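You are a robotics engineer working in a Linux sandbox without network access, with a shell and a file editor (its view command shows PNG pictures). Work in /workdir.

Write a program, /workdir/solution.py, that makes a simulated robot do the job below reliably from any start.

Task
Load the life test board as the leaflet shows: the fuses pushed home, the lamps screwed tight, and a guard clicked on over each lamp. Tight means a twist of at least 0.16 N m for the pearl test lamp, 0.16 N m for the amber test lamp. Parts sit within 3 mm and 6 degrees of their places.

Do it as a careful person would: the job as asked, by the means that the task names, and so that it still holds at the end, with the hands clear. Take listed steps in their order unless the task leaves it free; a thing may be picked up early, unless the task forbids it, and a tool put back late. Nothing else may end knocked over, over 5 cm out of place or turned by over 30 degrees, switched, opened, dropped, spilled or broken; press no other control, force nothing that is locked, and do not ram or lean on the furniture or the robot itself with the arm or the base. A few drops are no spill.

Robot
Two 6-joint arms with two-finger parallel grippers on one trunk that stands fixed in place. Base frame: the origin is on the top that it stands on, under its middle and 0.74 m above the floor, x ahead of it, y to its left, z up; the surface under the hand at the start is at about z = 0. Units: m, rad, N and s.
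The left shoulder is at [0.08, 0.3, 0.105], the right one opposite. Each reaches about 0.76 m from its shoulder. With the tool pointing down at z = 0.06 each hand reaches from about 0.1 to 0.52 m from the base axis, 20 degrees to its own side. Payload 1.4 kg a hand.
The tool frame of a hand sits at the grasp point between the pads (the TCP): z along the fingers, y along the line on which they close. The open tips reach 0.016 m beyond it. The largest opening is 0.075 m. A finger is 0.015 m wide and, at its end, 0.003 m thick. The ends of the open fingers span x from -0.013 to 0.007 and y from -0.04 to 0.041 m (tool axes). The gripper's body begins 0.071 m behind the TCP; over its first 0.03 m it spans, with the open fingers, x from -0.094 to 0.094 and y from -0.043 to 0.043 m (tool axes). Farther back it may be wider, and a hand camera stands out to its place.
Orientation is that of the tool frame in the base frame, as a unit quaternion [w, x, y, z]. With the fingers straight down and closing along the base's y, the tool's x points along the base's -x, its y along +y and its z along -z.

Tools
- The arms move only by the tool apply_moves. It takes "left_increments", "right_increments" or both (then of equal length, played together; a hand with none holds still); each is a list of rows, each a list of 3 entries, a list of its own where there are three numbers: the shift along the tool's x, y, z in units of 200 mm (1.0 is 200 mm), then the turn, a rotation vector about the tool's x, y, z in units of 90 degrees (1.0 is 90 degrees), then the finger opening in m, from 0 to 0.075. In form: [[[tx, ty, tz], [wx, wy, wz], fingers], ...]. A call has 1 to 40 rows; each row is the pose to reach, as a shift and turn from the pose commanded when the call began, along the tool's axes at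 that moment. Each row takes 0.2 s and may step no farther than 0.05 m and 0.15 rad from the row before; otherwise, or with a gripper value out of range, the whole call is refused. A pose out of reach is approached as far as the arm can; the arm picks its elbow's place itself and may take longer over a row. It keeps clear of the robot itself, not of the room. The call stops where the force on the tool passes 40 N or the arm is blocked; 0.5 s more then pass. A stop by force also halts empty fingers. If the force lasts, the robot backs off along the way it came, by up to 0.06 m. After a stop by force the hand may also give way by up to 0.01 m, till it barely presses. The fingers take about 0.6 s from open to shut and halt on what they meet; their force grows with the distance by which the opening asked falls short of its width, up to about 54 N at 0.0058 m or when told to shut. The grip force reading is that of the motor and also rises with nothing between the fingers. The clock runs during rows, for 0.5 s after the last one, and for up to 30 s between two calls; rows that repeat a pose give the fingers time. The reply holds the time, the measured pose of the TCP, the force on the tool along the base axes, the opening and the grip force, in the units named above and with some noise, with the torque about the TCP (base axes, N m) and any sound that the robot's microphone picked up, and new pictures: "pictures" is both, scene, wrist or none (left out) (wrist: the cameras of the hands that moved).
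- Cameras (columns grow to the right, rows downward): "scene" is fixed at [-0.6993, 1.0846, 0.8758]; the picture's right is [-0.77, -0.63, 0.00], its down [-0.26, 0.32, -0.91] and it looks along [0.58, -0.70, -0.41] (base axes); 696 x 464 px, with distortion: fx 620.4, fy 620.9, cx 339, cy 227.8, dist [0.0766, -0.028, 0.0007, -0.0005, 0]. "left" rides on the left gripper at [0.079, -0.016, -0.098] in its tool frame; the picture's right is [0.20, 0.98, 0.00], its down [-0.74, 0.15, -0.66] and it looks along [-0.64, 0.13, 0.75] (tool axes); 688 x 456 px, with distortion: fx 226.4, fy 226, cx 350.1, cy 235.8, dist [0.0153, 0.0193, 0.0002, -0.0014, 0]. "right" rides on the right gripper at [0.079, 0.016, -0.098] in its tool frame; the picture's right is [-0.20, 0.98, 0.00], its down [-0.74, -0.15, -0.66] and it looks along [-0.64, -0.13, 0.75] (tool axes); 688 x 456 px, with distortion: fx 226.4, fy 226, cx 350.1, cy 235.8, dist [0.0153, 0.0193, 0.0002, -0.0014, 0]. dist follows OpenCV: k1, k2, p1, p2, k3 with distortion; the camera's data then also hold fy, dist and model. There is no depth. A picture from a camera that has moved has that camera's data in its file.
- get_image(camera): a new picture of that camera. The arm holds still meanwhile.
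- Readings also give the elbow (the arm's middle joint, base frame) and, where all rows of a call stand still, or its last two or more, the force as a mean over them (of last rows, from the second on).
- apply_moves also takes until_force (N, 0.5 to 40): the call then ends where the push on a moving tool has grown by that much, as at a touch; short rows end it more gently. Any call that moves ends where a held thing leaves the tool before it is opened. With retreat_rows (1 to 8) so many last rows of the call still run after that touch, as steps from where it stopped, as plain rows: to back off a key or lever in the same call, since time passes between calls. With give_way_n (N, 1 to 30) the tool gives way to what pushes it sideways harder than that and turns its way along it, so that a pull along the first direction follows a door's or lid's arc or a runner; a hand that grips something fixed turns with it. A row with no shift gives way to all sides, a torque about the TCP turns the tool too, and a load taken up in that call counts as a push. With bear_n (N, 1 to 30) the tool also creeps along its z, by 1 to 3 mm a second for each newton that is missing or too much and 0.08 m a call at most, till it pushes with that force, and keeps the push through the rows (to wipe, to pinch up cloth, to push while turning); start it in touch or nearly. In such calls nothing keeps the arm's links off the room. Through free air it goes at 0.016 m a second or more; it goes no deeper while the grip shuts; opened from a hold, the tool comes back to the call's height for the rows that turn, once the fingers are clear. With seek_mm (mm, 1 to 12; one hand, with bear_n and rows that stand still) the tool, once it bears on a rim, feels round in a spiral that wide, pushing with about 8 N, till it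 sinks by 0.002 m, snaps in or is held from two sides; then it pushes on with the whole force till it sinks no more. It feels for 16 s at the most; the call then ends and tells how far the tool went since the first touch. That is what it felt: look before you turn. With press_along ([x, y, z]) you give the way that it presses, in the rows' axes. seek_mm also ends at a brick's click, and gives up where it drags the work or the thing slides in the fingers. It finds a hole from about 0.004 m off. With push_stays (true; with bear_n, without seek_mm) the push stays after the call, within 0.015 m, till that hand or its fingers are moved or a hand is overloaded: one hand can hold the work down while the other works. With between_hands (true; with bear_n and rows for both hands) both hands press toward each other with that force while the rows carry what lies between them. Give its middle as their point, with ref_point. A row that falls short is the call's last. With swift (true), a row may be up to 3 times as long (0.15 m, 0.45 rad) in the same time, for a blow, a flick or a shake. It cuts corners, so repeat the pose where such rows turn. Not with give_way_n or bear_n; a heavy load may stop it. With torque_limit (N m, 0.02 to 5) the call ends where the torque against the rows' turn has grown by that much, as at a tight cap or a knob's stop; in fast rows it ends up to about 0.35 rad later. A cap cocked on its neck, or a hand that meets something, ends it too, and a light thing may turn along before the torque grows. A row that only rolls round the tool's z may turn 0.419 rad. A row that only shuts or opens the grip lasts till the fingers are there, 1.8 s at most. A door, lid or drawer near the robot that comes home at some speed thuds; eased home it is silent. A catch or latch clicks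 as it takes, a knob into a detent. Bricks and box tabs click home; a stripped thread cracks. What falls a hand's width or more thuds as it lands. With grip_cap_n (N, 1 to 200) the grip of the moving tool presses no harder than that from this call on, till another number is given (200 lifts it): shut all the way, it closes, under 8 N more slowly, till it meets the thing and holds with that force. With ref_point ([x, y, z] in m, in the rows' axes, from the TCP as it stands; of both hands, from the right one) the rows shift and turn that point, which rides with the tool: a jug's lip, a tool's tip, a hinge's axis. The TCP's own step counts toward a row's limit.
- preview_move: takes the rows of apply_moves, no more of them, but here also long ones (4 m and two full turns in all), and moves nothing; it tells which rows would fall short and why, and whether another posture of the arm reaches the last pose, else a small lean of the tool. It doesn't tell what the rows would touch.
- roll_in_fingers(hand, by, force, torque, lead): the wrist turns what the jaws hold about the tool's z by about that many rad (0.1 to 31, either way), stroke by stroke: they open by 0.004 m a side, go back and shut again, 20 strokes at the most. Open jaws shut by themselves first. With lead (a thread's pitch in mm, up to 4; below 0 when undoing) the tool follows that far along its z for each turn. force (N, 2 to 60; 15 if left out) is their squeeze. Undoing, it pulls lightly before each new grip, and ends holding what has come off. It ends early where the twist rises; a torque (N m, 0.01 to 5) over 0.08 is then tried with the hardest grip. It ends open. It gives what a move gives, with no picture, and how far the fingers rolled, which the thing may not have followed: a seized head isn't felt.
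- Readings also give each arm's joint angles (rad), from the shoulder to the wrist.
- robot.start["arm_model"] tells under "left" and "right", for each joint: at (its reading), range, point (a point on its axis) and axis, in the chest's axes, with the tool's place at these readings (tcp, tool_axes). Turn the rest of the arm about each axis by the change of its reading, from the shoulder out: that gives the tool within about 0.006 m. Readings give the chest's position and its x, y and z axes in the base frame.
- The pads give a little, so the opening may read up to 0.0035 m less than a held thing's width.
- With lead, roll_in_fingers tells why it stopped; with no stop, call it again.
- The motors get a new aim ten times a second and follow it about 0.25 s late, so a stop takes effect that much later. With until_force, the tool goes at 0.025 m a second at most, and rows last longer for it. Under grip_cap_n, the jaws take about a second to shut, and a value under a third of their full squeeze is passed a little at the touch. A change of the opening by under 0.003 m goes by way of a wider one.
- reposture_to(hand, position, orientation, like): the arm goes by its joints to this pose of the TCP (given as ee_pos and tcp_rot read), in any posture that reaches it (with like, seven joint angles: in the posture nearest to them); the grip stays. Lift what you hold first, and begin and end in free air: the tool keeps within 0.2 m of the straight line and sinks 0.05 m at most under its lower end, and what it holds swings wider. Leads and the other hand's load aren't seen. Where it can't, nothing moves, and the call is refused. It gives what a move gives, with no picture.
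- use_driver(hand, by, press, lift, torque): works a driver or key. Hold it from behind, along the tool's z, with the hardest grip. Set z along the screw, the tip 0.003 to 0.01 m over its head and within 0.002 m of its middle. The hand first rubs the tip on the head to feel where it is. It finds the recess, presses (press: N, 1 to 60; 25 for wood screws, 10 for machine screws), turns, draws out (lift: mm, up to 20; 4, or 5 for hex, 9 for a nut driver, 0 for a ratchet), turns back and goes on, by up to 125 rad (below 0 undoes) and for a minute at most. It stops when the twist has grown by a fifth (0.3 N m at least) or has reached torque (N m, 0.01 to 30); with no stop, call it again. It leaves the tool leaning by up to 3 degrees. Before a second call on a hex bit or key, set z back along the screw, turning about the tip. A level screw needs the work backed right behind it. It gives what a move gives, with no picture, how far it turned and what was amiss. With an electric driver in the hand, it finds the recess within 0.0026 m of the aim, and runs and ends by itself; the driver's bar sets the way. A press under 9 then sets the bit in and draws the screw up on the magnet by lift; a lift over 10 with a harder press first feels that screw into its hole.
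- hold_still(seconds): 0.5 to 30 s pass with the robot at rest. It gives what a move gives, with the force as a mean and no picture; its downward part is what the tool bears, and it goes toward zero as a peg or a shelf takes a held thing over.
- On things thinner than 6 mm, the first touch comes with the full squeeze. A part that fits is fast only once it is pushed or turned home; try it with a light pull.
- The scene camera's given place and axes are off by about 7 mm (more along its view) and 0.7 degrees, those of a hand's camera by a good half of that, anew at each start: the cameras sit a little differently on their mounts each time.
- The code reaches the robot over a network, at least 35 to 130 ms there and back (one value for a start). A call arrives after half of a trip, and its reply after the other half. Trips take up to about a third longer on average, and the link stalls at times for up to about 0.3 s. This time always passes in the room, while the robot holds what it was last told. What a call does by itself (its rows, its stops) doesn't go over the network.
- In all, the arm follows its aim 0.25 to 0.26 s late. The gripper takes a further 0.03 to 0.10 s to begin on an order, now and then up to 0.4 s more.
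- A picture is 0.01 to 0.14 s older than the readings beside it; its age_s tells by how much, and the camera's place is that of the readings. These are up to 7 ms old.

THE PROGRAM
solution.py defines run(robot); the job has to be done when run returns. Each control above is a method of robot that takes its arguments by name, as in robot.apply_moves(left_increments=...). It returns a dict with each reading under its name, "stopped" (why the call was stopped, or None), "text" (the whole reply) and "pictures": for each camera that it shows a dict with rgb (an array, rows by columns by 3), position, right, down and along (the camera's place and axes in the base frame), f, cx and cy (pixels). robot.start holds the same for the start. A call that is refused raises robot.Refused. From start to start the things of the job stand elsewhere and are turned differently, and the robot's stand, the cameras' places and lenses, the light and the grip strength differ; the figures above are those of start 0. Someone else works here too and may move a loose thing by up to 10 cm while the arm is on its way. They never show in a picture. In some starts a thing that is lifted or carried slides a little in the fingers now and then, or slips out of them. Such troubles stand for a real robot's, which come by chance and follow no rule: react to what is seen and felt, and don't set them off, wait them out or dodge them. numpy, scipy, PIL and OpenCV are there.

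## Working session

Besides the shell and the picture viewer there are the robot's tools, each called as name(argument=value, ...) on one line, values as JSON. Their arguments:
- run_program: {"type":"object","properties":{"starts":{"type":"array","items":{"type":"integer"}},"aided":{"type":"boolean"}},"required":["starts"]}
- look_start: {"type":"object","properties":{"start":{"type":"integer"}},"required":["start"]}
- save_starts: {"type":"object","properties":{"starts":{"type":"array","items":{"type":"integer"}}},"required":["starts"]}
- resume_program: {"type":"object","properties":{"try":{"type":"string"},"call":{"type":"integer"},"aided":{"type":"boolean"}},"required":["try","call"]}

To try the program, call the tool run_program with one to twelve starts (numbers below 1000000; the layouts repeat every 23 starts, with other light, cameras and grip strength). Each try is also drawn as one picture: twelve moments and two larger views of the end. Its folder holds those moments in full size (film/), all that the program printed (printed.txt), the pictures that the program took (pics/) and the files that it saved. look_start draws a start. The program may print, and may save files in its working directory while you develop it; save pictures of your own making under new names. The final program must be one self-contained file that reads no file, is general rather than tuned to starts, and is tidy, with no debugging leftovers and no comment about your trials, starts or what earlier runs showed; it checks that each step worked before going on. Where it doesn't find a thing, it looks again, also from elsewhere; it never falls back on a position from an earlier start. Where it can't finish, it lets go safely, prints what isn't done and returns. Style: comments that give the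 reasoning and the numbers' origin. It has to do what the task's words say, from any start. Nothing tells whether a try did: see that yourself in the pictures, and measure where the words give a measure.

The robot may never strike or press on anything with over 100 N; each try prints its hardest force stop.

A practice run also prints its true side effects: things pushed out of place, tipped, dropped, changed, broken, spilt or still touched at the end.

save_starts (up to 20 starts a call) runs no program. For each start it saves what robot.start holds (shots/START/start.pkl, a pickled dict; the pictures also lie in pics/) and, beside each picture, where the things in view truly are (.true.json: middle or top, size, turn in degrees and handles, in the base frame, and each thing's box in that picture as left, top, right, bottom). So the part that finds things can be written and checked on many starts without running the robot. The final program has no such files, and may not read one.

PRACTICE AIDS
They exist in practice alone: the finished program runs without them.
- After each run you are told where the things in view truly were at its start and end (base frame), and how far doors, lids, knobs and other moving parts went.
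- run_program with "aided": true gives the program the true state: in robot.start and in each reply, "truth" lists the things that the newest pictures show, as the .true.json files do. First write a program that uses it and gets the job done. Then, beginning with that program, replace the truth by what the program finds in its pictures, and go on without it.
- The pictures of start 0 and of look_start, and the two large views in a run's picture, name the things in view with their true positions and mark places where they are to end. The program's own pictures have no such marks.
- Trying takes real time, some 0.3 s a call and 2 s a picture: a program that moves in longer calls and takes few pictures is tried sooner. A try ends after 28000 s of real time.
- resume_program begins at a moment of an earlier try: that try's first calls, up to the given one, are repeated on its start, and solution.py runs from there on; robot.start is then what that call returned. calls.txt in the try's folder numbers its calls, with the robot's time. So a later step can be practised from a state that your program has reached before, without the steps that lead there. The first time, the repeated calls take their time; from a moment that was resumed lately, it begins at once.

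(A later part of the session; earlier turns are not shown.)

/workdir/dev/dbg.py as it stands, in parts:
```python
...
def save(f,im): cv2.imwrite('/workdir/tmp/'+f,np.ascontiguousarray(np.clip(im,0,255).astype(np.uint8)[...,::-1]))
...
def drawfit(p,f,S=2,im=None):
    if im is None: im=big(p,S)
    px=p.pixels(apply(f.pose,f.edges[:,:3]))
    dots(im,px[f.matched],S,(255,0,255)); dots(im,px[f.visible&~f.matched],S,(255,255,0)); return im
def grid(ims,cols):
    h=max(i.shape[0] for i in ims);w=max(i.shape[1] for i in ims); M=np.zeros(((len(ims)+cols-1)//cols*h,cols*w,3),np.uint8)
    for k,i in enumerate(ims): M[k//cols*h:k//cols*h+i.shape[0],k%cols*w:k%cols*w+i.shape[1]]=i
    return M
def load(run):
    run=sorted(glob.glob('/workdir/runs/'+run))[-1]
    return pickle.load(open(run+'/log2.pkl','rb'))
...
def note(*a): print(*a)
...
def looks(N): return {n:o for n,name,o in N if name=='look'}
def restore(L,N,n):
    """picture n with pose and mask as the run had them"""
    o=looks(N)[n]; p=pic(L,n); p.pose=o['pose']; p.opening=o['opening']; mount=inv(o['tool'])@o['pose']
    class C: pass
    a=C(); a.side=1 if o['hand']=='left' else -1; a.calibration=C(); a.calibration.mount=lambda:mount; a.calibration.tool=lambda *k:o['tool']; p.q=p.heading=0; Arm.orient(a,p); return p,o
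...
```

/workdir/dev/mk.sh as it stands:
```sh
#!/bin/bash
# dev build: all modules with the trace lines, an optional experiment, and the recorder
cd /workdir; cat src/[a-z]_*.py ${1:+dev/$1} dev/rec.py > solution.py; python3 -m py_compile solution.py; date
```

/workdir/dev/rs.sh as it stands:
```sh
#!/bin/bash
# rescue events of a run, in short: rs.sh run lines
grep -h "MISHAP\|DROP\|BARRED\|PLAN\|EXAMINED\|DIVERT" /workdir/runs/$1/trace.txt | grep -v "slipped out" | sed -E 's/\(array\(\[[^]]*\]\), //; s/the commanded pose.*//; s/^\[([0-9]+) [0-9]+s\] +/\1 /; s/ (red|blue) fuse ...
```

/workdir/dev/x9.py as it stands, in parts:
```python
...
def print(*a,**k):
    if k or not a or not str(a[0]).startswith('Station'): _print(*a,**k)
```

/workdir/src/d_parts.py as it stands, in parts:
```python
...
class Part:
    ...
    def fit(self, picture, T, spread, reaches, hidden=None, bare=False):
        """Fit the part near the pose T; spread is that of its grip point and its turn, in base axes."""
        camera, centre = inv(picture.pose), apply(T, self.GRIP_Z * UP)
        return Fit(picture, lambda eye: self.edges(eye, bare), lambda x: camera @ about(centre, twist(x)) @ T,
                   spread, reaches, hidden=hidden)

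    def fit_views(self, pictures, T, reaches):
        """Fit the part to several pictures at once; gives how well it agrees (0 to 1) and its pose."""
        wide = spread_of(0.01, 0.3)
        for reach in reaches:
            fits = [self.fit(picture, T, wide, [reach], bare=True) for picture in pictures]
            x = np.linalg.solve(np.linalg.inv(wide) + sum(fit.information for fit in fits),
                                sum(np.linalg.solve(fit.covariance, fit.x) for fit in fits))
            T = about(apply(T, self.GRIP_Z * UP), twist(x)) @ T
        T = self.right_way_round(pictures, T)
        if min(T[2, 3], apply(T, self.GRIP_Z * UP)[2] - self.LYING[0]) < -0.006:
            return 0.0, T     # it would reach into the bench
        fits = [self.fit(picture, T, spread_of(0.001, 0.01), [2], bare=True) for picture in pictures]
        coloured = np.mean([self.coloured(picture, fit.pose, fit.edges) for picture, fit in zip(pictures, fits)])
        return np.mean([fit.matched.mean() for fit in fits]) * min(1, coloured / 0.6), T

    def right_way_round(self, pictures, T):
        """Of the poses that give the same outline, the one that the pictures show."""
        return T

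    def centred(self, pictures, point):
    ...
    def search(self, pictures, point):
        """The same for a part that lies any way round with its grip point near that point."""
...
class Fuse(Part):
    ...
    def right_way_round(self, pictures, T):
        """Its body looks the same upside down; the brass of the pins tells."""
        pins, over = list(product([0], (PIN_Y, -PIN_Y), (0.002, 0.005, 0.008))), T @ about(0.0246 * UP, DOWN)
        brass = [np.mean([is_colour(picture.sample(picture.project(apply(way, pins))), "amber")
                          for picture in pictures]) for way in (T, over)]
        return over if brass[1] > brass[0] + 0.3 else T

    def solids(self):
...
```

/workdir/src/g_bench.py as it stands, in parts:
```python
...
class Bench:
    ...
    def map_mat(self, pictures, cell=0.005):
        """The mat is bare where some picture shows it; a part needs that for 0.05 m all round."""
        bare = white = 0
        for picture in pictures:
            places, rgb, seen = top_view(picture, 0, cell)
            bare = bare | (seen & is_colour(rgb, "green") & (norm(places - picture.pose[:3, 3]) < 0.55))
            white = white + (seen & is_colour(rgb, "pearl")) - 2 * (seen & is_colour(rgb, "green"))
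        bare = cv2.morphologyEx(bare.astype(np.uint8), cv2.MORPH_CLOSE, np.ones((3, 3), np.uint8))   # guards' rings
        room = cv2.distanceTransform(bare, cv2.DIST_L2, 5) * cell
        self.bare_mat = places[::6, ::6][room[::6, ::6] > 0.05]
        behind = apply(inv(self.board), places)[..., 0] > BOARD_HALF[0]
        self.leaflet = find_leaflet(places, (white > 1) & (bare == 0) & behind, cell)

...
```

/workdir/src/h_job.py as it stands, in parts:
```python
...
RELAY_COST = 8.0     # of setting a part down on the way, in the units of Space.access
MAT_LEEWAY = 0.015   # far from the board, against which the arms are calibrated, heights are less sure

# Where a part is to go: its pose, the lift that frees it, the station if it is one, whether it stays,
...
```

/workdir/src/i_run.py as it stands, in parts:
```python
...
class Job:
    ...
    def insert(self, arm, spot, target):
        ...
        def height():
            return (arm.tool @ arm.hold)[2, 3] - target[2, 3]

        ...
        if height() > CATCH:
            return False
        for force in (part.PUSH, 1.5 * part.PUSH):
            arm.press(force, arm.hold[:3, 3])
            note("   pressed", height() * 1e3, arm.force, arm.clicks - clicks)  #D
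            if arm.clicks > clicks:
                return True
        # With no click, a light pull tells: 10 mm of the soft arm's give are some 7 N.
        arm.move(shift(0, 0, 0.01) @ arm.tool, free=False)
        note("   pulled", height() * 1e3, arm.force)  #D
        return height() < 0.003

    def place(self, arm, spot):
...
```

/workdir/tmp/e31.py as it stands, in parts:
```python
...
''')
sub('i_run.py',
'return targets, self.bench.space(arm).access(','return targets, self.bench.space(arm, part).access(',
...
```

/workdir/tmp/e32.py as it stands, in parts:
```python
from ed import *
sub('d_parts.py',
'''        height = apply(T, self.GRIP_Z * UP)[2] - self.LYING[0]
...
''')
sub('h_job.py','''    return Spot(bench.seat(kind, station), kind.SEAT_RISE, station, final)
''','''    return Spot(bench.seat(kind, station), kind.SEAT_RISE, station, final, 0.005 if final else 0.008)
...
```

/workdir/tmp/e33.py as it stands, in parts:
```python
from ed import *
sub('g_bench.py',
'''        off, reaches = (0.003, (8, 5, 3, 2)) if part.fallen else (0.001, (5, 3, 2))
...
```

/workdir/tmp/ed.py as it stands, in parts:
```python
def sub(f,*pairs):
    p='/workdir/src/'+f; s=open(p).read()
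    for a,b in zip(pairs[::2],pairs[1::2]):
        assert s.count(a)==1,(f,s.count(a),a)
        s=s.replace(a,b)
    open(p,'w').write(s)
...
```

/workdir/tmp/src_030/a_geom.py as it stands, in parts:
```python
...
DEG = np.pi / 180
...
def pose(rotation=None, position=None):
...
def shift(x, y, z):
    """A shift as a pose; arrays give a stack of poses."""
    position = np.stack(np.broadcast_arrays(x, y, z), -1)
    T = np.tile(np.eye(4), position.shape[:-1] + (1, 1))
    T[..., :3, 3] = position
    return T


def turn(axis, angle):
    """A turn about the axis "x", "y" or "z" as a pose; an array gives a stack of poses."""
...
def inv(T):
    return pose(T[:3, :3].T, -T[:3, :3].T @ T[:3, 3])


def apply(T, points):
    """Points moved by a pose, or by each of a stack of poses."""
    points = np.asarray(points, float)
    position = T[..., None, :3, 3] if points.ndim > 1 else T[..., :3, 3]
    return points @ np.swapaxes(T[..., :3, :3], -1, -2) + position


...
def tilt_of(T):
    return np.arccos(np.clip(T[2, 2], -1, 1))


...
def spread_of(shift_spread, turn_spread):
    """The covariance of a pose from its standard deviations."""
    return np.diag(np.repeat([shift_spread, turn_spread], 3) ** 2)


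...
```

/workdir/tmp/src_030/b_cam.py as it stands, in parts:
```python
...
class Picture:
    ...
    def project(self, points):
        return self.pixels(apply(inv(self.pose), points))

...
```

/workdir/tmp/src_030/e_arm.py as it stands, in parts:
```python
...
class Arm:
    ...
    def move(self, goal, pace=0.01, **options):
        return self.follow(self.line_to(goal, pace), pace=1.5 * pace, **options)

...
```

```bash
cd /workdir && for s in 113 114 92 95 104 98; do echo "== $s"; dev/rs.sh 032_start$s 40; done
```

```text
== 113
26 PLAN 4 left yaw 0 tilt 0 to 3 [264 71.6] cost 18 |47 DROP [263 70 82.8]|79 EX 0 [0.215, 0.093, 0.007] tilt 90/57.7|79 PLAN 4 left yaw 180 tilt -36 to 3 [264 71.6] cost 7 |104 PLAN 4 left yaw -90 tilt 0 to 3 [264 71.6] cost 0 |118 ! fingers did not close on the|121 PLAN 4 left yaw 0 tilt -10 to 3 [264 71.6] cost 0 |150 PLAN 1 left yaw 0 tilt -10 to 0 [265 311.6] cost 12 |171 DROP [264 310 83.9]|203 EX 0 [0.216, 0.189, 0.007] tilt 90/87.3|203 PLAN 1 left yaw 0 tilt 100 to None [ 93 580.] lying cost 46 |232 PLAN 1 left yaw 0 tilt 52 to 2 [264 151.6] cost 9 |263 PLAN 1 left yaw 0 tilt 0 to 0 [265 311.6] cost 11 |285 PLAN 3 left yaw 0 tilt -20 to 2 [264 151.6] cost 7 |306 DROP [265 153 84.7]|338 EX 0.93 [0.218, 0.227, 0.013] tilt 49/50.8|338 PLAN 3 left yaw 180 tilt -44 to 2 [264 151.6] cost 13 |356 ! left hand does not get to its place|363 EX 0.96 [0.219, 0.226, 0.013] tilt 49/49.9|363 PLAN 3 left yaw 180 tilt -44 to 2 [264 151.6] cost 14 |388 PLAN 3 left yaw 0 tilt 0 to 2 [264 151.6] cost -4 
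== 114
26 PLAN 1 left yaw 0 tilt 0 to 0 [274 297.5] cost 18 |47 DROP [272 297 84.5]|79 EX 0 [0.17, 0.305, 0.007] tilt 90/92.0|79 PLAN 1 left yaw 0 tilt -10 to 0 [274 297.5] cost 13 |105 PLAN 5 right yaw 90 tilt 0 to 4 [256 -22.] cost 12 |132 DROP [260 -24 78.9]|165 EX 0.88 [0.183, 0.099, 0.024] tilt 90/90.5|165 PLAN 5 left yaw 0 tilt 44 to 2 [265 137.8] cost 17 |175 ! left hand does not get to its place|182 EX 0.87 [0.183, 0.099, 0.024] tilt 90/90.5|182 PLAN 5 left yaw 180 tilt -44 to 2 [265 137.8] cost 17 |197 BARRED|197 ! lies too awkwardly in the hand|198 ! lies too awkwardly in the hand|199 ! lies too awkwardly in the hand|200 DIVERT None [197 163 5.7]|201 BARRED|201 ! lies too awkwardly in the hand|202 DIVERT 3 [260 57 24 ]|214 PLAN 5 left yaw 0 tilt 0 to 4 [256 -22.] cost 3 |240 PLAN 3 left yaw 0 tilt 0 to 2 [265 137.8] cost 7 |261 DROP [261 135 86.8]|293 EX 0.43 [0.17, 0.305, 0.007] tilt 90/20.7|299 EX 0.89 [0.308, 0.184, 0.031] tilt 95/95.5|299 PLAN 3 left yaw 0 tilt -90 to None [177 580.] lying cost 39 |331 PLAN 3 left yaw 180 tilt 52 to 2 [265 137.8] cost 9 |360 PLAN 3 left yaw -90 tilt -10 to 2 [265 137.8] cost -2 
== 92
26 PLAN 2 right yaw 0 tilt -10 to 1 [ 260 -123.7] cost 12 |46 DROP [ 259 -123 86.1]|78 EX 0.89 [0.267, -0.173, 0.035] tilt 110/108.7|78 PLAN 2 left yaw 180 tilt -70 to None [330 163.] lying cost 31 |107 PLAN 2 left yaw 0 tilt 52 to 0 [261 -43.7] cost 10 |153 PLAN 2 right yaw 0 tilt 0 to 1 [ 260 -123.7] cost 4 |178 PLAN 1 right yaw 90 tilt 0 to 0 [261 -43.7] cost 17 |197 DROP [261 -45 83.6]|229 EX 0.95 [0.141, -0.143, 0.007] tilt 90/86.7|229 PLAN 1 right yaw 0 tilt 90 to None [ 27 -590.] lying cost 33 |256 PLAN 1 right yaw 0 tilt 52 to 0 [261 -43.7] cost 9 |270 ! right arm was stopped in row 8 (right hand): the held thing left the tool; |271 DROP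 [ 37 -597 186.9]|315 PLAN 1 right yaw 0 tilt 0 to 0 [261 -43.7] cost 14 
== 95
26 PLAN 1 left yaw -90 tilt 0 to 0 [278 -30.9] cost 19 |48 DROP [280 -27 85.4]|80 EX 0.95 [0.175, 0.005, 0.007] tilt 90/89.9|80 PLAN 1 right yaw 0 tilt 70 to None [ 63 -590.] lying cost 30 |100 ! right hand does not get to its place|109 EX 0.98 [0.175, 0.005, 0.007] tilt 90/90.9|109 PLAN 1 left yaw 0 tilt 80 to None [280 110.9] lying cost 34 |132 PLAN 1 left yaw 0 tilt 52 to 1 [ 284 -110.7] cost 12 |158 PLAN 1 right yaw 0 tilt 0 to 0 [278 -30.9] cost 10 |183 PLAN 5 right yaw 0 tilt 0 to 4 [ 300 -350.1] cost 11 |201 DROP [ 296 -350 85.4]|233 EX 0 [0.278, -0.323, 0.029] tilt 90/90.5|233 PLAN 5 right yaw 0 tilt 90 to None [ 63 -620.] lying cost 38 |250 ! right hand does not get to its place|257 EX 0.81 [0.278, -0.323, 0.029] tilt 90/90.6|257 PLAN 5 right yaw 0 tilt 80 to None [ 229 -540.9] lying cost 39 |275 ! right hand does not get to its place|282 EX 0.81 [0.278, -0.323, 0.029] tilt 90/89.6|282 PLAN 5 right yaw 0 tilt 90 to None [ 229 -540.9] lying cost 40 |297 ! right hand does not get to its place|304 EX 0.82 [0.278, -0.323, 0.029] tilt 90/90.3|304 PLAN 5 right yaw 0 tilt 80 to None [ 229 -540.9] lying cost 40 |320 ! right hand does not get to its place|327 EX 0 [0.278, -0.323, 0.029] tilt 90/89.7|327 PLAN 5 right yaw 0 tilt 90 to None [ 229 -540.9] lying cost 41 |345 ! right hand does not get to its place|352 EX 0 [0.278, -0.323, 0.029] tilt 90/90.2|352 PLAN 5 right yaw 0 tilt 80 to None [ 229 -540.9] lying cost 42 |365 ! right hand does not get to its place|372 EX 0.81 [0.278, -0.323, 0.029] tilt 90/90.2|372 PLAN 5 right yaw 0 tilt 100 to None [ 229 -540.9] lying cost 42 |403 PLAN 5 right yaw 0 tilt 52 to 2 [ 289 -190.5] cost 9 |420 BARRED|420 ! lies too awkwardly in the hand
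== 104
26 PLAN 1 left yaw -90 tilt 0 to 0 [271 -32.8] cost 19 |47 DROP [270 -31 80.4]|79 EX 0.83 [0.248, 0.031, 0.007] tilt 90/90.7|79 PLAN 1 right yaw 90 tilt 0 to 0 [271 -32.8] cost 11 |103 PLAN 3 right yaw 0 tilt 0 to 2 [ 274 -192.8] cost 6 |122 DROP [ 273 -193 84.2]|154 EX 0.94 [0.227, -0.215, 0.018] tilt 12/13.0|154 PLAN 3 right yaw 0 tilt 24 to 4 [ 277 -352.7] cost 5 |166 BARRED|166 ! lies too awkwardly in the hand|167 ! lies too awkwardly in the hand|168 ! lies too awkwardly in the hand|169 DIVERT 3 [ 276 -272 24 ]|180 PLAN 3 right yaw 0 tilt -10 to 2 [ 274 -192.8] cost -3 |203 MISHAP no is known that a hand can bring|227 MISHAP no is known that a hand can bring
== 98
26 PLAN 3 left yaw 0 tilt 0 to 2 [275 158.3] cost 19 |45 DROP [274 159 85.2]|77 EX 0 [0.287, 0.143, 0.041] tilt 143/144.3|77 PLAN 3 left yaw 180 tilt 135 to None [ 63 610.] lying cost 78 |101 PLAN 3 left yaw 180 tilt 52 to 2 [275 158.3] cost 9 |126 PLAN 3 left yaw -90 tilt -10 to 2 [275 158.3] cost -2 |157 PLAN 5 right yaw 90 tilt 0 to 4 [277 -1.7] cost 11 |178 DROP [277 -2 83.7]|211 EX 0.82 [0.187, -0.005, 0.015] tilt 118/121.4|211 PLAN 5 right yaw 0 tilt 112 to None [ 390 -353.] lying cost 42 |238 PLAN 5 right yaw 0 tilt 52 to 4 [277 -1.7] cost 11 |263 PLAN 5 right yaw 0 tilt 0 to 4 [277 -1.7] cost -3 |290 PLAN 4 left yaw -90 tilt 0 to 3 [276 78.3] cost 14 |313 DROP [275 82 84.4]|345 EX 0.79 [0.285, 0.033, 0.04] tilt 180/177.8|345 PLAN 4 left yaw 0 tilt -135 to None [ 33 610.] lying cost 78 |409 ! did not go in|455 ! did not go in|507 ! did not go in|509 DIVERT None [150 580 36.8]|510 BARRED|510 ! lies too awkwardly in the hand|511 DIVERT None [ 90 610 36.8]|526 PLAN 4 left yaw -90 tilt -135 to None [-27 610.] lying cost 44 |554 PLAN 4 left yaw 90 tilt 44 to 3 [276 78.3] cost 6 |596 PLAN 4 right yaw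 0 tilt 0 to 3 [276 78.3] cost 1 
```

```bash
cd /workdir && awk -F'[][ ]' '$2>=79 && $2<=150' runs/032_start113/trace.txt | grep -v "preview\|board\|settle" | cut -c1-170 | head -44
```

```text
[79 168s]    EXAMINED red fuse 0.8 (array([230.9,  92. ,  -2.7]), 'TRUE [0.215, 0.093, 0.007] err [ 0.1 -0.8 -0.1] tilt 90/57.7 yaw 0/177.5')
[79 168s] PLAN 4 left red fuse [230.9  92. ] yaw 180 tilt -36 to 3 [264.6  71.6]  cost 7.3 
[82 180s]    locate red fuse 15 0.68 [ 3.  -1.7  0.3] [ 0.8  0.  -4.3] TRUE [0.215, 0.093, 0.007] err [ 3.  -2.9  0.2] tilt 90/57.6 yaw 0/173.2
[85 184s]    locate red fuse 14 0.64 [-0.2 -0.1  0.4] [ 0.7  0.  -2.7] TRUE [0.215, 0.093, 0.007] err [ 2.8 -3.3  0.7] tilt 90/57.4 yaw 0/170.4
[89 189s]    gripped 0.0292 [ 0.3 -1.3  0.9] [ 1. -2.  3.]
[90 191s]    lifted -0.8930866377073743 0.827833318219149 0.0292 [ 0.  -0.7 -2.1]
[93 199s]    slid? 7 0.39 2.7 | 12 0.6 6.3
[93 199s]    hold red fuse 12 0.6 [ 5.6 -0.   5.9] [-0.  -0.1  0. ] TRUE [0.261, 0.069, 0.066] err [ 7.4  0.9 -2.1] tilt 33/0.9 yaw 176/0.8
[95 200s]    slid? 10 0.5 5.0 | 12 0.6 7.2
[95 200s]    hold red fuse 12 0.6 [-0.1  0.1  0.9] [-0.  -0.   0.1] TRUE [0.255, 0.07, 0.056] err [ 7.6  0.5 -3.1] tilt 33/0.6 yaw 175/0.3
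[99 207s]    lowered [3.9 0.2 7.5] [ 0.2 -1.7 -0. ] [-1.6  0.6  4.7]
[100 210s]    touched 7.515638369246246 [-1.2  0.3  4.8]
[104 214s]    locate red fuse 23 0.68 [ 1.  -2.9 -0.7] [  0.1  -0.  -13.2] TRUE [0.257, 0.069, 0.043] err [ 8.  -1.9 -1.7] tilt 90/0.1 yaw 165/-13.2
[104 214s] PLAN 4 left red fuse [265.6  68.7] yaw -90 tilt 0 to 3 [264.6  71.6]  cost 0.1 
[107 218s]    locate red fuse 11 0.32 [ 0.9 -1.1 -0. ] [-0.  -0.1 -5.7] TRUE [0.257, 0.069, 0.043] err [ 9.  -3.  -1.7] tilt 90/0.1 yaw 165/-18.9
[110 222s]    locate red fuse 10 0.29 [-3.3 -2.1  0.1] [ 0.  0. -4.] TRUE [0.256, 0.068, 0.045] err [ 5.7 -3.  -3.6] tilt 63/0.0 yaw 164/-17.2
[118 233s]    gripped 0.0274 [0.1 0.6 0.1] [3. 3. 0.]
[118 233s] MISHAP the fingers did not close on the red fuse
[121 237s] PLAN 4 left red fuse [265.6  68.7] yaw 0 tilt -10 to 3 [264.6  71.6]  cost 0.8 
[124 241s]    locate red fuse 18 0.53 [-4.5 -0.5 -0.2] [ 0.1 -0.  -3.4] TRUE [0.258, 0.068, 0.043] err [ 2.5 -1.4 -1.9] tilt 90/0.1 yaw 165/-16.5
[127 246s]    locate red fuse 25 0.74 [-2.4 -0.3  0.4] [ 0.1  0.  -1.9] TRUE [0.258, 0.068, 0.043] err [ 4.6 -1.2 -1.3] tilt 90/0.1 yaw 165/-15.1
[132 252s]    gripped 0.0292 [ 0.8 -0.4  1.4] [2. 3. 2.]
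[133 254s]    lifted 0.5240698402091386 -0.021770181604006955 0.0292 [-0.7 -0.2 -1. ]
[136 257s]    slid? 14 0.58 7.7 | 17 0.71 10.4
[136 257s]    hold red fuse 17 0.71 [-5.9 -0.6  7.3] [-0.1  3.4  0.1] TRUE [0.258, 0.068, 0.067] err [ 9.1  0.1 -9.8] tilt 89/3.4 yaw 180/-0.5
[138 258s]    slid? 18 0.75 13.5 | 18 0.75 13.5
[138 258s]    hold red fuse 18 0.75 [-0.  -0.   0.1] [-0.  -0.1  0. ] TRUE [0.255, 0.071, 0.067] err [ 10.3  -0.6 -10.1] tilt 86/0.3 yaw 181/0.3
[143 266s]    lowered [ 1.3 -0.3  1.1] [-0.2 -0.3 -0.1] [0.  0.1 1.8]
[144 270s]    pressed -7.983458087394997 [0.3 0.8 1.7] 0
[145 274s]    pressed -8.75313314000888 [ 0.9 -0.6  1.5] 0
[146 275s]    pulled 0.7689528140536646 [ 0.6  0.  -2.2]
[150 279s]    locate red fuse 19 0.56 [-4.7 -0.5 -4.3] [ 0.1  0.  -0.8] TRUE [0.254, 0.07, 0.043] err [ 5.3 -0.6 -5.3] tilt 90/0.1 yaw 180/-0.8
[150 279s] PLAN 1 left red fuse [182.1 195. ] yaw 0 tilt -10 to 0 [265.6 311.6]  cost 12.9 
```

```bash
cd /workdir/tmp && cat > t_f4.py <<'EOF'
exec(open('/workdir/dev/dbg.py').read())
ims=[]
for run,n1,c,col in (('032_start113',79,[0.215,0.093,0.007],'red'),('031_start92',102,[0.278,-0.162,0.029],'red')):
    L,N=load(run); ns=[n for n in looks(N) if n<=n1]
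    ps=[restore(L,N,n)[0] for n in ns[-3:]]; o=looks(N)[ns[-1]]; print(ns[-3:],[p.pose[:3,3].round(3) for p in ps])
    B=o['board']; W=shift(.3,round(B[1,3]*20)/20,0)@inv(B); c=apply(inv(W),np.array(c))
    f=Fuse(col,None); a,T=f.search(ps,c); print(a,tilt_of(T)/DEG)
    flat=max((f.fit_views(ps,shift(*c)@turn('z',h*DEG)@turn('y',np.pi/2)@shift(0,0,-.018),(3,2)) for h in range(0,360,10)),key=lambda x:x[0]); print(flat[0],tilt_of(flat[1])/DEG)
    for T1 in (T,flat[1]):
        for p in ps:
            x=f.fit(p,T1,spread_of(.001,.01),[2],bare=True)
            u,v=(p.project(c[None])[0]*3).astype(int); ims.append(drawfit(p,x,3)[max(v-100,0):v+100,max(u-100,0):u+100])
save('m.png',grid(ims,6))
EOF
OMP_NUM_THREADS=1 python3 t_f4.py
```

```text
[75, 77, 79] [array([0.246, 0.163, 0.227]), array([0.14 , 0.147, 0.228]), array([0.138, 0.044, 0.227])]
0.7950513538748832 57.689351050930405
0.753968253968254 90.3206254667004
[98, 100, 102] [array([ 0.22 , -0.089,  0.231]), array([ 0.185, -0.194,  0.229]), array([ 0.283, -0.243,  0.229])]
0.7320261437908497 57.278958791914086
0.8238095238095239 86.9907021616559
```

View /workdir/tmp/m.png

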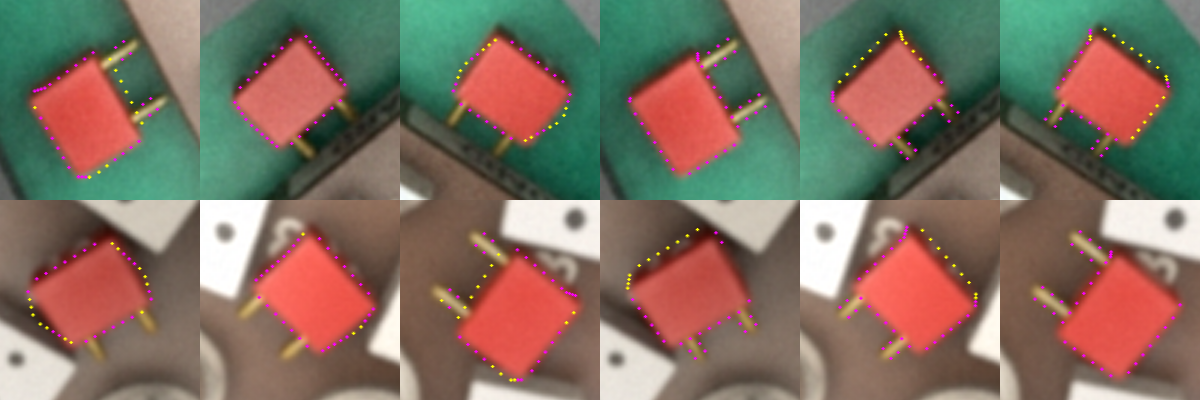

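```bash
cd /workdir/tmp && cat > e34.py <<'EOF'
from ed import *
sub('d_parts.py',
'        T = self.right_way_round(pictures, T)\n','        bonus, T = self.by_marks(pictures, T)\n',
'* min(1, coloured / 0.6), T','* (min(1, coloured / 0.6) + bonus), T',
'''    def right_way_round(self, pictures, T):
        """Of the poses that give the same outline, the one that the pictures show."""
        return T
''','''    def by_marks(self, pictures, T):
        """What other marks than the outline add to the agreement, and the pose that they speak for."""
        return 0.0, T
''',
'''    def right_way_round(self, pictures, T):
        """Its body looks the same upside down; the brass of the pins tells."""''',
'''    def by_marks(self, pictures, T):
        """Its body looks the same upside down, and much the same at a slant; the brass of the pins tells."""''',
'        return over if brass[1] > brass[0] + 0.3 else T\n','        return 0.3 * max(brass), over if brass[1] > brass[0] + 0.3 else T\n')
sub('i_run.py',
'''        arm.move(shift(0, 0, 0.01) @ arm.tool, free=False)
        note("   pulled", height() * 1e3, arm.force)  #D
        return height() < 0.003
''','''        pushed = height()
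        arm.move(shift(0, 0, 0.01) @ arm.tool, free=False)
        note("   pulled", height() * 1e3, arm.force)  #D
        return pushed > -0.004 and height() < min(0.003, pushed + 0.005)
''')
EOF
python3 e34.py; OMP_NUM_THREADS=1 python3 t_f4.py; grep -h -B2 "pulled" ../runs/02[5-7]_*/trace.txt | cut -c1-100 | head -20; bash ex.sh fuse | grep "\*\|^[0-9]* [0-9]*$"
```

```text
[75, 77, 79] [array([0.246, 0.163, 0.227]), array([0.14 , 0.147, 0.228]), array([0.138, 0.044, 0.227])]
0.8794273264861501 89.70224418742058
0.8042328042328042 90.3206254667004
[98, 100, 102] [array([ 0.22 , -0.089,  0.231]), array([ 0.185, -0.194,  0.229]), array([ 0.283, -0.243,  0.229])]
0.9148650913356796 90.75316881142034
0.9611111111111112 86.9907021616559
17 021_start33 red 13  |   1.02 e0.7 t+1 | * 0.85 e22.8 t-12 | * 0.52 e11.8 t+0 4.7s
42 42
48 51
69 028_start92 red 90  |   0.85 e1.4 t-2 |   0.90 e2.3 t-7 | * 0.88 e2.4 t-8 4.2s
```

```bash
cd /workdir && awk -F'[][ ]' '$2>=345 && $2<=385' runs/032_start98/trace.txt | grep -v "preview\|board\|settle" | cut -c1-170 | head -22; sed -n '/^def top_view/,/^def [a-s]/p' src/b_cam.py;  awk -F'[][ ]' '$2>=270 && $2<=315' runs/032_start92/trace.txt | grep -v "preview\|board\|settle" | cut -c1-170 | head
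```

```text
[345 658s]    EXAMINED red fuse 0.79 (array([299.2,  41.6,  59.1]), 'TRUE [0.285, 0.033, 0.04] err [ 0.7 -0.2  1.1] tilt 180/177.8 yaw 176/-4.7')
[345 658s] PLAN 4 left red fuse [299.2  41.6] yaw 0 tilt -135 to None [ 33. 610.] lying cost 78.9 
[348 682s]    locate red fuse 41 0.89 [ 1.3 -0.3 -0.3] [0.4 0.4 0.8] TRUE [0.285, 0.033, 0.04] err [ 2.  -0.6  0.9] tilt 180/177.5 yaw 176/-3.9
[353 688s]    locate red fuse 22 0.58 [1.1 0.3 0.8] [ 1.1  0.5 -2.8] TRUE [0.285, 0.033, 0.04] err [ 3.2 -0.6  1.6] tilt 180/177.0 yaw 176/-6.7
[358 694s]    gripped 0.0294 [-0.3 -0.1  0.4] [-2. -5.  4.]
[359 696s]    lifted 0.37857153275156274 0.20407542764882408 0.0294 [ 0.3  0.4 -1.9]
[363 712s]    hold red fuse 28 0.8 [0.6 0.1 0.4] [ 0.  -0.3 -0.1] TRUE [0.047, 0.602, 0.04] err [0.9 1.5 3.8] tilt 92/90.0 yaw 0/179.0
[365 713s]    hold red fuse 29 0.83 [0.6 0.1 0.5] [ 0.1 -0.3 -0.1] TRUE [0.047, 0.602, 0.027] err [0.4 1.6 3.6] tilt 92/90.0 yaw 0/178.9
[367 717s]    lowered [ 1.4 -1.7 15.9] [ 0.4 -0.8  0. ] [-0.5 -1.5 11.4]
[368 719s]    touched 15.814995209218432 [-0.9 -1.  13.1]
[370 721s]    hold red fuse 29 0.83 [0.6 0.1 0.5] [ 0.  -0.3 -0.1] TRUE [0.046, 0.603, 0.026] err [1.  3.2 4.1] tilt 91/89.5 yaw 1/179.6
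[374 728s]    lowered [ 1.3 -3.3 16. ] [-0.1 -0.6 -0.1] [-2.  -2.1 11.9]
[375 730s]    touched 15.800100065858066 [-1.9 -2.8 11.5]
[377 732s]    hold red fuse 28 0.8 [0.6 0.2 0.5] [ 0.1 -0.5 -0.1] TRUE [0.045, 0.601, 0.026] err [1.8 2.6 4.1] tilt 92/90.1 yaw 0/179.4
[380 738s]    lowered [ 1.2 -3.5 15.9] [-0.7 -0.3  0.1] [-1.3 -4.  10.7]
[381 740s]    touched 15.841296355886685 [-0.7 -4.1 10.3]
[383 742s]    slid? 27 0.77 20.4 | 26 0.74 19.0
[383 742s]    hold red fuse 27 0.77 [0.6 0.2 0.4] [ 0.1 -0.5 -0.1] TRUE [0.044, 0.604, 0.029] err [1.3 2.9 3.3] tilt 92/90.0 yaw 1/179.6
[384 745s]    lowered [ 0.7 -3.3 15.6] [ 0.  -0.2 -0.2] [-1.6 -3.   9.8]
[385 747s]    touched 15.280583607753487 [-0.5 -1.8 11.5]
def top_view(picture, z, cell):
    """The picture laid on the level z of the bench within reach: places, colours, which are seen."""
    x, y = np.meshgrid(np.arange(0.0, 0.62, cell), np.arange(-0.8, 0.85, cell), indexing="ij")
    places = np.stack([x, y, np.full_like(x, z)], -1)
    local = apply(inv(picture.pose), places)
    pixels = picture.pixels(local)
    return places, picture.sample(pixels), picture.free(pixels) & (local[..., 2] > 0.02)


def peaks(score, count, radius, least):
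[270 518s] MISHAP the right arm was stopped in row 8 (right hand): the held thing left the tool; the commanded pose is now the measured one
[271 519s] DROP red fuse [  37.6 -597.8  186.9]
[271 519s] MISHAP the red fuse slipped out of the fingers
[293 555s]    strays red [0.0, 0.0]
[315 610s]    strays red [0.19, 0.18]
[315 610s] PLAN 1 right red fuse [ 184.1 -106.2] yaw 0 tilt 0 to 0 [261.2 -43.7]  cost 14.0 
```

```bash
cd /workdir/tmp && cat > e35.py <<'EOF'
from ed import *
sub('h_job.py',
'MAT_LEEWAY = 0.015   # far from the board, against which the arms are calibrated, heights are less sure\n',
'MAT_LEEWAY = 0.022   # the mat has no hole to miss, and far from the board heights are less sure\n')
sub('g_bench.py',
'''        self.bare_mat = places[::6, ::6][room[::6, ::6] > 0.05]
''','''        self.bare_mat = places[::6, ::6][((room > 0.05) & (places[..., 0] > 0.08))[::6, ::6]]     # ahead of the arms
''')
EOF
python3 e35.py; cd ..; cat dev/x7.py; dev/mk.sh x7.py
```

```text
def run(robot):
    job=Job(robot); b=job.bench; rng=np.random.default_rng(int(robot.start['pictures']['scene']['f']*100))
    for a in b.arms: a.relax()
    b.survey(); pending=[]; travel=b.travel
    def slippery(arm,goal,opening=None):
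        if arm.held and pending:
            pending.clear(); f=arm.follow
            def cut(route,**kw):
                P=np.vstack([arm.q,route]); s=rng.uniform(.2,.97)*(len(P)-1); i=int(s)
                return f(list(P[1:i+1])+[P[i]+(s-i)*(P[i+1]-P[i])],**kw)
            arm.follow=cut
            try: travel(arm,goal,opening)
            finally: arm.follow=f
            arm.grip(arm.opening+.012); arm.follow([arm.joints_leaning(shift(0,0,.02)@arm.tool)]); arm.grip(0)
        travel(arm,goal,opening)
    b.travel=slippery; out=[]
    for kind,st in zip(KINDS,rng.permutation(5).tolist()):
        pending.append(1); job.dead_ends=0
        for _ in range(16):
            held=any(a.held for a in b.arms); fallen=[p for p in b.parts if p.fallen and isinstance(p,kind)]
            if not (pending or held or job.troubled or job.searching):
                if not fallen or np.isinf(plan_rescue(b,fallen[0],st).cost): break
            job.step(kind,st)
        out.append('%s:%s%s'%(kind.name,'+fallen'*len(fallen),'+missing'*sum(k is kind for k,c in b.missing())))
        if any(a.held for a in b.arms): break
    note('NOTE',*out); print(*out)
_print=print
def print(*a,**k):
    if k or not a or not str(a[0]).startswith('Station'): _print(*a,**k)
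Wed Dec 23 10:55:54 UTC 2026
```

```bash
cd /workdir && sed 's/zip(KINDS,/zip((Lamp,Guard,Lamp),/' dev/x7.py > dev/x10.py && dev/mk.sh x10.py
```

```text
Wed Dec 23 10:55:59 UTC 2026
```

run_program(starts=[93,96,99,101,107,111], aided=true)

```text
start 93: the program ran to its end; ended at 475 s after 268 calls; force stops 0; side effects: none; picture: runs/033_start93/film.png
truly, at the start (base frame, m): red fuse middle [0.139, -0.059, 0.023], turned -82.0 degrees; blue fuse middle [0.153, -0.154, 0.023], turned -82.0 degrees; red fuse middle [0.146, -0.106, 0.023], turned -82.0 degrees; red fuse middle [0.159, -0.201, 0.023], turned -82.0 degrees; blue fuse middle [0.132, -0.011, 0.023], turned -82.0 degrees; pearl test lamp middle [0.345, -0.453, 0.049], turned -72.0 degrees; amber test lamp middle [0.251, -0.403, 0.049], turned -72.0 degrees; pearl test lamp middle [0.405, -0.394, 0.049], turned -72.0 degrees; pearl test lamp middle [0.273, -0.476, 0.049], turned -72.0 degrees; amber test lamp middle [0.322, -0.381, 0.049], turned -72.0 degrees; wire guard middle [0.106, 0.109, 0.057], turned -64.0 degrees; wire guard middle [0.369, 0.305, 0.057], turned -70.0 degrees; wire guard middle [0.216, 0.161, 0.057], turned -123.0 degrees; wire guard middle [0.26, 0.269, 0.057], turned -97.0 degrees; lamp holding block middle [0.333, -0.417, 0.012], turned -72.0 degrees; small parts crate middle [0.62, 0.38, 0.045], turned -91.0 degrees
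truly, at the end (base frame, m): red fuse middle [0.139, -0.059, 0.023], turned -82.0 degrees; blue fuse middle [0.153, -0.154, 0.023], turned -82.0 degrees; red fuse middle [0.146, -0.106, 0.023], turned -82.0 degrees; red fuse middle [0.159, -0.201, 0.023], turned -82.0 degrees; blue fuse middle [0.132, -0.011, 0.023], turned -82.0 degrees; pearl test lamp middle [0.345, -0.453, 0.049], turned -72.0 degrees; amber test lamp middle [0.246, -0.407, 0.049], turned -90.0 degrees; pearl test lamp middle [0.405, -0.394, 0.049], turned -72.0 degrees; pearl test lamp middle [0.272, -0.475, 0.049], turned 91.0 degrees; amber test lamp middle [0.33, -0.384, 0.048], turned -60.0 degrees; wire guard middle [0.159, 0.269, 0.057], turned -108.0 degrees; wire guard middle [0.106, 0.109, 0.057], turned -64.0 degrees; wire guard middle [0.369, 0.305, 0.057], turned -70.0 degrees; wire guard middle [0.216, 0.161, 0.057], turned -123.0 degrees; wire guard middle [0.257, 0.269, 0.057], turned -97.0 degrees; lamp holding block middle [0.333, -0.417, 0.012], turned -72.0 degrees
lamp: guard: lamp:+fallen

start 96: the program ran to its end; ended at 837 s after 392 calls; force stops 0; side effects: none; picture: runs/033_start96/film.png
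truly, at the start (base frame, m): red fuse middle [0.157, 0.078, 0.023], turned -87.0 degrees; blue fuse middle [0.162, -0.018, 0.023], turned -87.0 degrees; red fuse middle [0.159, 0.03, 0.023], turned -87.0 degrees; red fuse middle [0.165, -0.066, 0.023], turned -87.0 degrees; blue fuse middle [0.154, 0.126, 0.023], turned -87.0 degrees; pearl test lamp middle [0.434, -0.256, 0.049], turned -70.0 degrees; amber test lamp middle [0.338, -0.21, 0.049], turned -70.0 degrees; pearl test lamp middle [0.492, -0.195, 0.049], turned -70.0 degrees; pearl test lamp middle [0.363, -0.281, 0.049], turned -70.0 degrees; amber test lamp middle [0.408, -0.184, 0.049], turned -70.0 degrees; wire guard middle [0.108, 0.461, 0.057], turned -110.0 degrees; wire guard middle [0.171, 0.277, 0.057], turned -63.0 degrees; wire guard middle [0.234, 0.461, 0.057], turned -102.0 degrees; wire guard middle [0.293, 0.372, 0.057], turned -68.0 degrees; wire guard middle [0.386, 0.412, 0.057], turned -111.0 degrees; lamp holding block middle [0.421, -0.22, 0.012], turned -70.0 degrees
truly, at the end (base frame, m): red fuse middle [0.157, 0.078, 0.023], turned -87.0 degrees; blue fuse middle [0.162, -0.018, 0.023], turned -87.0 degrees; red fuse middle [0.159, 0.03, 0.023], turned -87.0 degrees; red fuse middle [0.165, -0.066, 0.023], turned -87.0 degrees; blue fuse middle [0.154, 0.126, 0.023], turned -87.0 degrees; pearl test lamp middle [0.442, -0.259, 0.049], turned -56.0 degrees; amber test lamp middle [0.335, -0.207, 0.049], turned -71.0 degrees; pearl test lamp middle [0.492, -0.195, 0.049], turned -70.0 degrees; pearl test lamp middle [0.399, -0.129, 0.02], turned -94.0 degrees; amber test lamp middle [0.408, -0.184, 0.049], turned -70.0 degrees; wire guard middle [0.201, 0.313, 0.028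], turned -168.0 degrees; wire guard middle [0.158, 0.265, 0.057], turned -75.0 degrees; wire guard middle [0.233, 0.462, 0.057], turned -103.0 degrees; wire guard middle [0.293, 0.372, 0.057], turned -67.0 degrees; wire guard middle [0.386, 0.412, 0.057], turned -111.0 degrees; lamp holding block middle [0.421, -0.22, 0.012], turned -70.0 degrees
lamp: guard:+fallen lamp:+fallen

start 99: the program ran to its end; ended at 528 s after 262 calls; force stops 0; side effects: none; picture: runs/033_start99/film.png
truly, at the start (base frame, m): red fuse middle [0.154, 0.121, 0.023], turned -109.0 degrees; blue fuse middle [0.123, 0.03, 0.023], turned -109.0 degrees; red fuse middle [0.138, 0.076, 0.023], turned -109.0 degrees; red fuse middle [0.107, -0.015, 0.023], turned -109.0 degrees; blue fuse middle [0.17, 0.167, 0.023], turned -109.0 degrees; pearl test lamp middle [0.441, -0.265, 0.049], turned -71.0 degrees; amber test lamp middle [0.345, -0.219, 0.049], turned -71.0 degrees; pearl test lamp middle [0.499, -0.205, 0.049], turned -71.0 degrees; pearl test lamp middle [0.371, -0.29, 0.049], turned -71.0 degrees; amber test lamp middle [0.416, -0.194, 0.049], turned -71.0 degrees; wire guard middle [0.138, 0.472, 0.057], turned -62.0 degrees; wire guard middle [0.189, 0.305, 0.057], turned -103.0 degrees; wire guard middle [0.244, 0.479, 0.057], turned -84.0 degrees; wire guard middle [0.272, 0.36, 0.057], turned -95.0 degrees; wire guard middle [0.361, 0.438, 0.057], turned -83.0 degrees; lamp holding block middle [0.429, -0.23, 0.012], turned -71.0 degrees
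truly, at the end (base frame, m): red fuse middle [0.154, 0.121, 0.023], turned -109.0 degrees; blue fuse middle [0.123, 0.03, 0.023], turned -109.0 degrees; red fuse middle [0.138, 0.076, 0.023], turned -109.0 degrees; red fuse middle [0.107, -0.015, 0.023], turned -109.0 degrees; blue fuse middle [0.17, 0.167, 0.023], turned -109.0 degrees; pearl test lamp middle [0.446, -0.268, 0.049], turned -72.0 degrees; amber test lamp middle [0.345, -0.219, 0.049], turned 91.0 degrees; pearl test lamp middle [0.499, -0.205, 0.049], turned -71.0 degrees; pearl test lamp middle [0.369, -0.29, 0.049], turned -26.0 degrees; amber test lamp middle [0.416, -0.194, 0.049], turned -71.0 degrees; wire guard middle [0.179, 0.385, 0.028], turned -61.0 degrees; wire guard middle [0.189, 0.305, 0.057], turned -103.0 degrees; wire guard middle [0.244, 0.479, 0.057], turned -84.0 degrees; wire guard middle [0.272, 0.36, 0.057], turned -95.0 degrees; wire guard middle [0.361, 0.438, 0.057], turned -83.0 degrees; fuse holding strip middle [0.138, 0.076, 0.009], turned -109.0 degrees
lamp: guard:+fallen lamp:

start 101: the program ran to its end; ended at 339 s after 169 calls; force stops 0; side effects: none; picture: runs/033_start101/film.png
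truly, at the start (base frame, m): red fuse middle [0.153, -0.233, 0.023], turned -93.0 degrees; blue fuse middle [0.163, -0.041, 0.023], turned -93.0 degrees; pearl test lamp middle [0.198, -0.559, 0.049], turned -114.0 degrees; amber test lamp middle [0.161, -0.459, 0.049], turned -114.0 degrees; pearl test lamp middle [0.282, -0.555, 0.049], turned -114.0 degrees; pearl test lamp middle [0.13, -0.528, 0.049], turned -114.0 degrees; amber test lamp middle [0.23, -0.489, 0.049], turned -114.0 degrees; wire guard middle [0.117, 0.13, 0.057], turned -55.0 degrees; wire guard middle [0.161, 0.036, 0.057], turned -93.0 degrees; wire guard middle [0.252, 0.208, 0.057], turned -84.0 degrees; wire guard middle [0.245, 0.093, 0.057], turned -78.0 degrees; wire guard middle [0.463, 0.139, 0.057], turned -83.0 degrees; leaflet middle [0.523, -0.15, 0.133], turned -87.0 degrees; small parts crate middle [0.62, 0.28, 0.045], turned -91.0 degrees; fuse holding strip middle [0.158, -0.137, 0.009], turned -93.0 degrees; lamp holding block middle [0.214, -0.524, 0.012], turned -114.0 degrees
truly, at the end (base frame, m): red fuse middle [0.16, -0.089, 0.023], turned -93.0 degrees; blue fuse middle [0.156, -0.185, 0.023], turned -93.0 degrees; red fuse middle [0.158, -0.137, 0.023], turned -93.0 degrees; red fuse middle [0.153, -0.233, 0.023], turned -93.0 degrees; blue fuse middle [0.163, -0.041, 0.023], turned -93.0 degrees; pearl test lamp middle [0.198, -0.559, 0.049], turned -114.0 degrees; amber test lamp middle [0.218, -0.429, 0.044], turned -102.0 degrees; pearl test lamp middle [0.282, -0.555, 0.049], turned -114.0 degrees; pearl test lamp middle [0.324, -0.28, 0.076], turned -41.0 degrees; amber test lamp middle [0.23, -0.489, 0.049], turned -114.0 degrees; wire guard middle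 [0.117, 0.13, 0.057], turned -55.0 degrees; wire guard middle [0.16, 0.034, 0.057], turned -93.0 degrees; wire guard middle [0.252, 0.208, 0.057], turned -84.0 degrees; wire guard middle [0.245, 0.093, 0.057], turned -78.0 degrees; wire guard middle [0.463, 0.139, 0.057], turned -83.0 degrees; fuse holding strip middle [0.158, -0.137, 0.009], turned -93.0 degrees
lamp: guard: lamp:

start 107: the program ran to its end; ended at 500 s after 226 calls; force stops 0; side effects: none; picture: runs/033_start107/film.png
truly, at the start (base frame, m): red fuse middle [0.162, 0.184, 0.023], turned -99.0 degrees; blue fuse middle [0.147, 0.089, 0.023], turned -99.0 degrees; red fuse middle [0.154, 0.136, 0.023], turned -99.0 degrees; red fuse middle [0.139, 0.042, 0.023], turned -99.0 degrees; blue fuse middle [0.17, 0.231, 0.023], turned -99.0 degrees; pearl test lamp middle [0.257, -0.172, 0.049], turned -101.0 degrees; amber test lamp middle [0.197, -0.084, 0.049], turned -101.0 degrees; pearl test lamp middle [0.338, -0.149, 0.049], turned -101.0 degrees; pearl test lamp middle [0.183, -0.159, 0.049], turned -101.0 degrees; amber test lamp middle [0.271, -0.098, 0.049], turned -101.0 degrees; wire guard middle [0.109, 0.471, 0.057], turned -82.0 degrees; wire guard middle [0.29, 0.504, 0.057], turned -81.0 degrees; wire guard middle [0.416, 0.522, 0.057], turned -106.0 degrees; leaflet middle [0.593, 0.324, 0.133], turned -91.0 degrees; lamp holding block middle [0.264, -0.135, 0.012], turned -101.0 degrees; fuse holding strip middle [0.154, 0.136, 0.009], turned -99.0 degrees
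truly, at the end (base frame, m): red fuse middle [0.162, 0.184, 0.023], turned -99.0 degrees; blue fuse middle [0.147, 0.089, 0.023], turned -99.0 degrees; red fuse middle [0.154, 0.136, 0.023], turned -99.0 degrees; red fuse middle [0.139, 0.042, 0.023], turned -99.0 degrees; blue fuse middle [0.17, 0.231, 0.023], turned -99.0 degrees; pearl test lamp middle [0.257, -0.172, 0.049], turned -101.0 degrees; amber test lamp middle [0.197, -0.084, 0.049], turned -101.0 degrees; pearl test lamp middle [0.326, 0.276, 0.066], turned -29.0 degrees; pearl test lamp middle [0.183, -0.159, 0.049], turned -101.0 degrees; amber test lamp middle [0.29, -0.028, 0.033], turned -105.0 degrees; wire guard middle [0.203, 0.304, 0.037], turned 58.0 degrees; wire guard middle [0.245, 0.592, 0.057], turned -115.0 degrees; wire guard middle [0.29, 0.504, 0.057], turned -81.0 degrees; wire guard middle [0.416, 0.522, 0.057], turned -106.0 degrees; fuse holding strip middle [0.154, 0.136, 0.009], turned -99.0 degrees; lamp holding block middle [0.264, -0.135, 0.012], turned -101.0 degrees
lamp: guard:+missing lamp:+missing

start 111: the program ran to its end; ended at 1319 s after 555 calls; force stops 0; side effects: none; picture: runs/033_start111/film.png
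truly, at the start (base frame, m): red fuse middle [0.184, -0.073, 0.023], turned -91.0 degrees; blue fuse middle [0.183, -0.169, 0.023], turned -91.0 degrees; red fuse middle [0.183, -0.121, 0.023], turned -91.0 degrees; red fuse middle [0.182, -0.217, 0.023], turned -91.0 degrees; blue fuse middle [0.185, -0.025, 0.023], turned -91.0 degrees; pearl test lamp middle [0.399, -0.475, 0.049], turned -101.0 degrees; amber test lamp middle [0.34, -0.386, 0.049], turned -101.0 degrees; pearl test lamp middle [0.48, -0.453, 0.049], turned -101.0 degrees; pearl test lamp middle [0.325, -0.46, 0.049], turned -101.0 degrees; amber test lamp middle [0.414, -0.401, 0.049], turned -101.0 degrees; wire guard middle [0.182, 0.27, 0.057], turned -88.0 degrees; wire guard middle [0.083, 0.097, 0.057], turned -61.0 degrees; wire guard middle [0.346, 0.306, 0.057], turned -91.0 degrees; wire guard middle [0.294, 0.193, 0.057], turned -55.0 degrees; lamp holding block middle [0.406, -0.438, 0.012], turned -101.0 degrees; small parts crate middle [0.62, 0.38, 0.045], turned -91.0 degrees
truly, at the end (base frame, m): red fuse middle [0.184, -0.073, 0.023], turned -91.0 degrees; blue fuse middle [0.183, -0.169, 0.023], turned -91.0 degrees; red fuse middle [0.183, -0.121, 0.023], turned -91.0 degrees; red fuse middle [0.182, -0.217, 0.023], turned -91.0 degrees; blue fuse middle [0.185, -0.025, 0.023], turned -91.0 degrees; pearl test lamp middle [0.399, -0.475, 0.049], turned -101.0 degrees; amber test lamp middle [0.34, -0.386, 0.049], turned -101.0 degrees; pearl test lamp middle [0.48, -0.453, 0.049], turned -101.0 degrees; pearl test lamp middle [0.325, -0.261, 0.066], turned -48.0 degrees; amber test lamp middle [0.414, -0.401, 0.049], turned -101.0 degrees; wire guard middle [0.182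, 0.27, 0.057], turned -88.0 degrees; wire guard middle [0.083, 0.097, 0.057], turned -61.0 degrees; wire guard middle [0.374, 0.231, 0.057], turned -102.0 degrees; wire guard middle [0.205, 0.157, 0.057], turned -86.0 degrees; wire guard middle [0.294, 0.193, 0.057], turned -55.0 degrees; lamp holding block middle [0.406, -0.438, 0.012], turned -101.0 degrees
lamp: guard: lamp:
```

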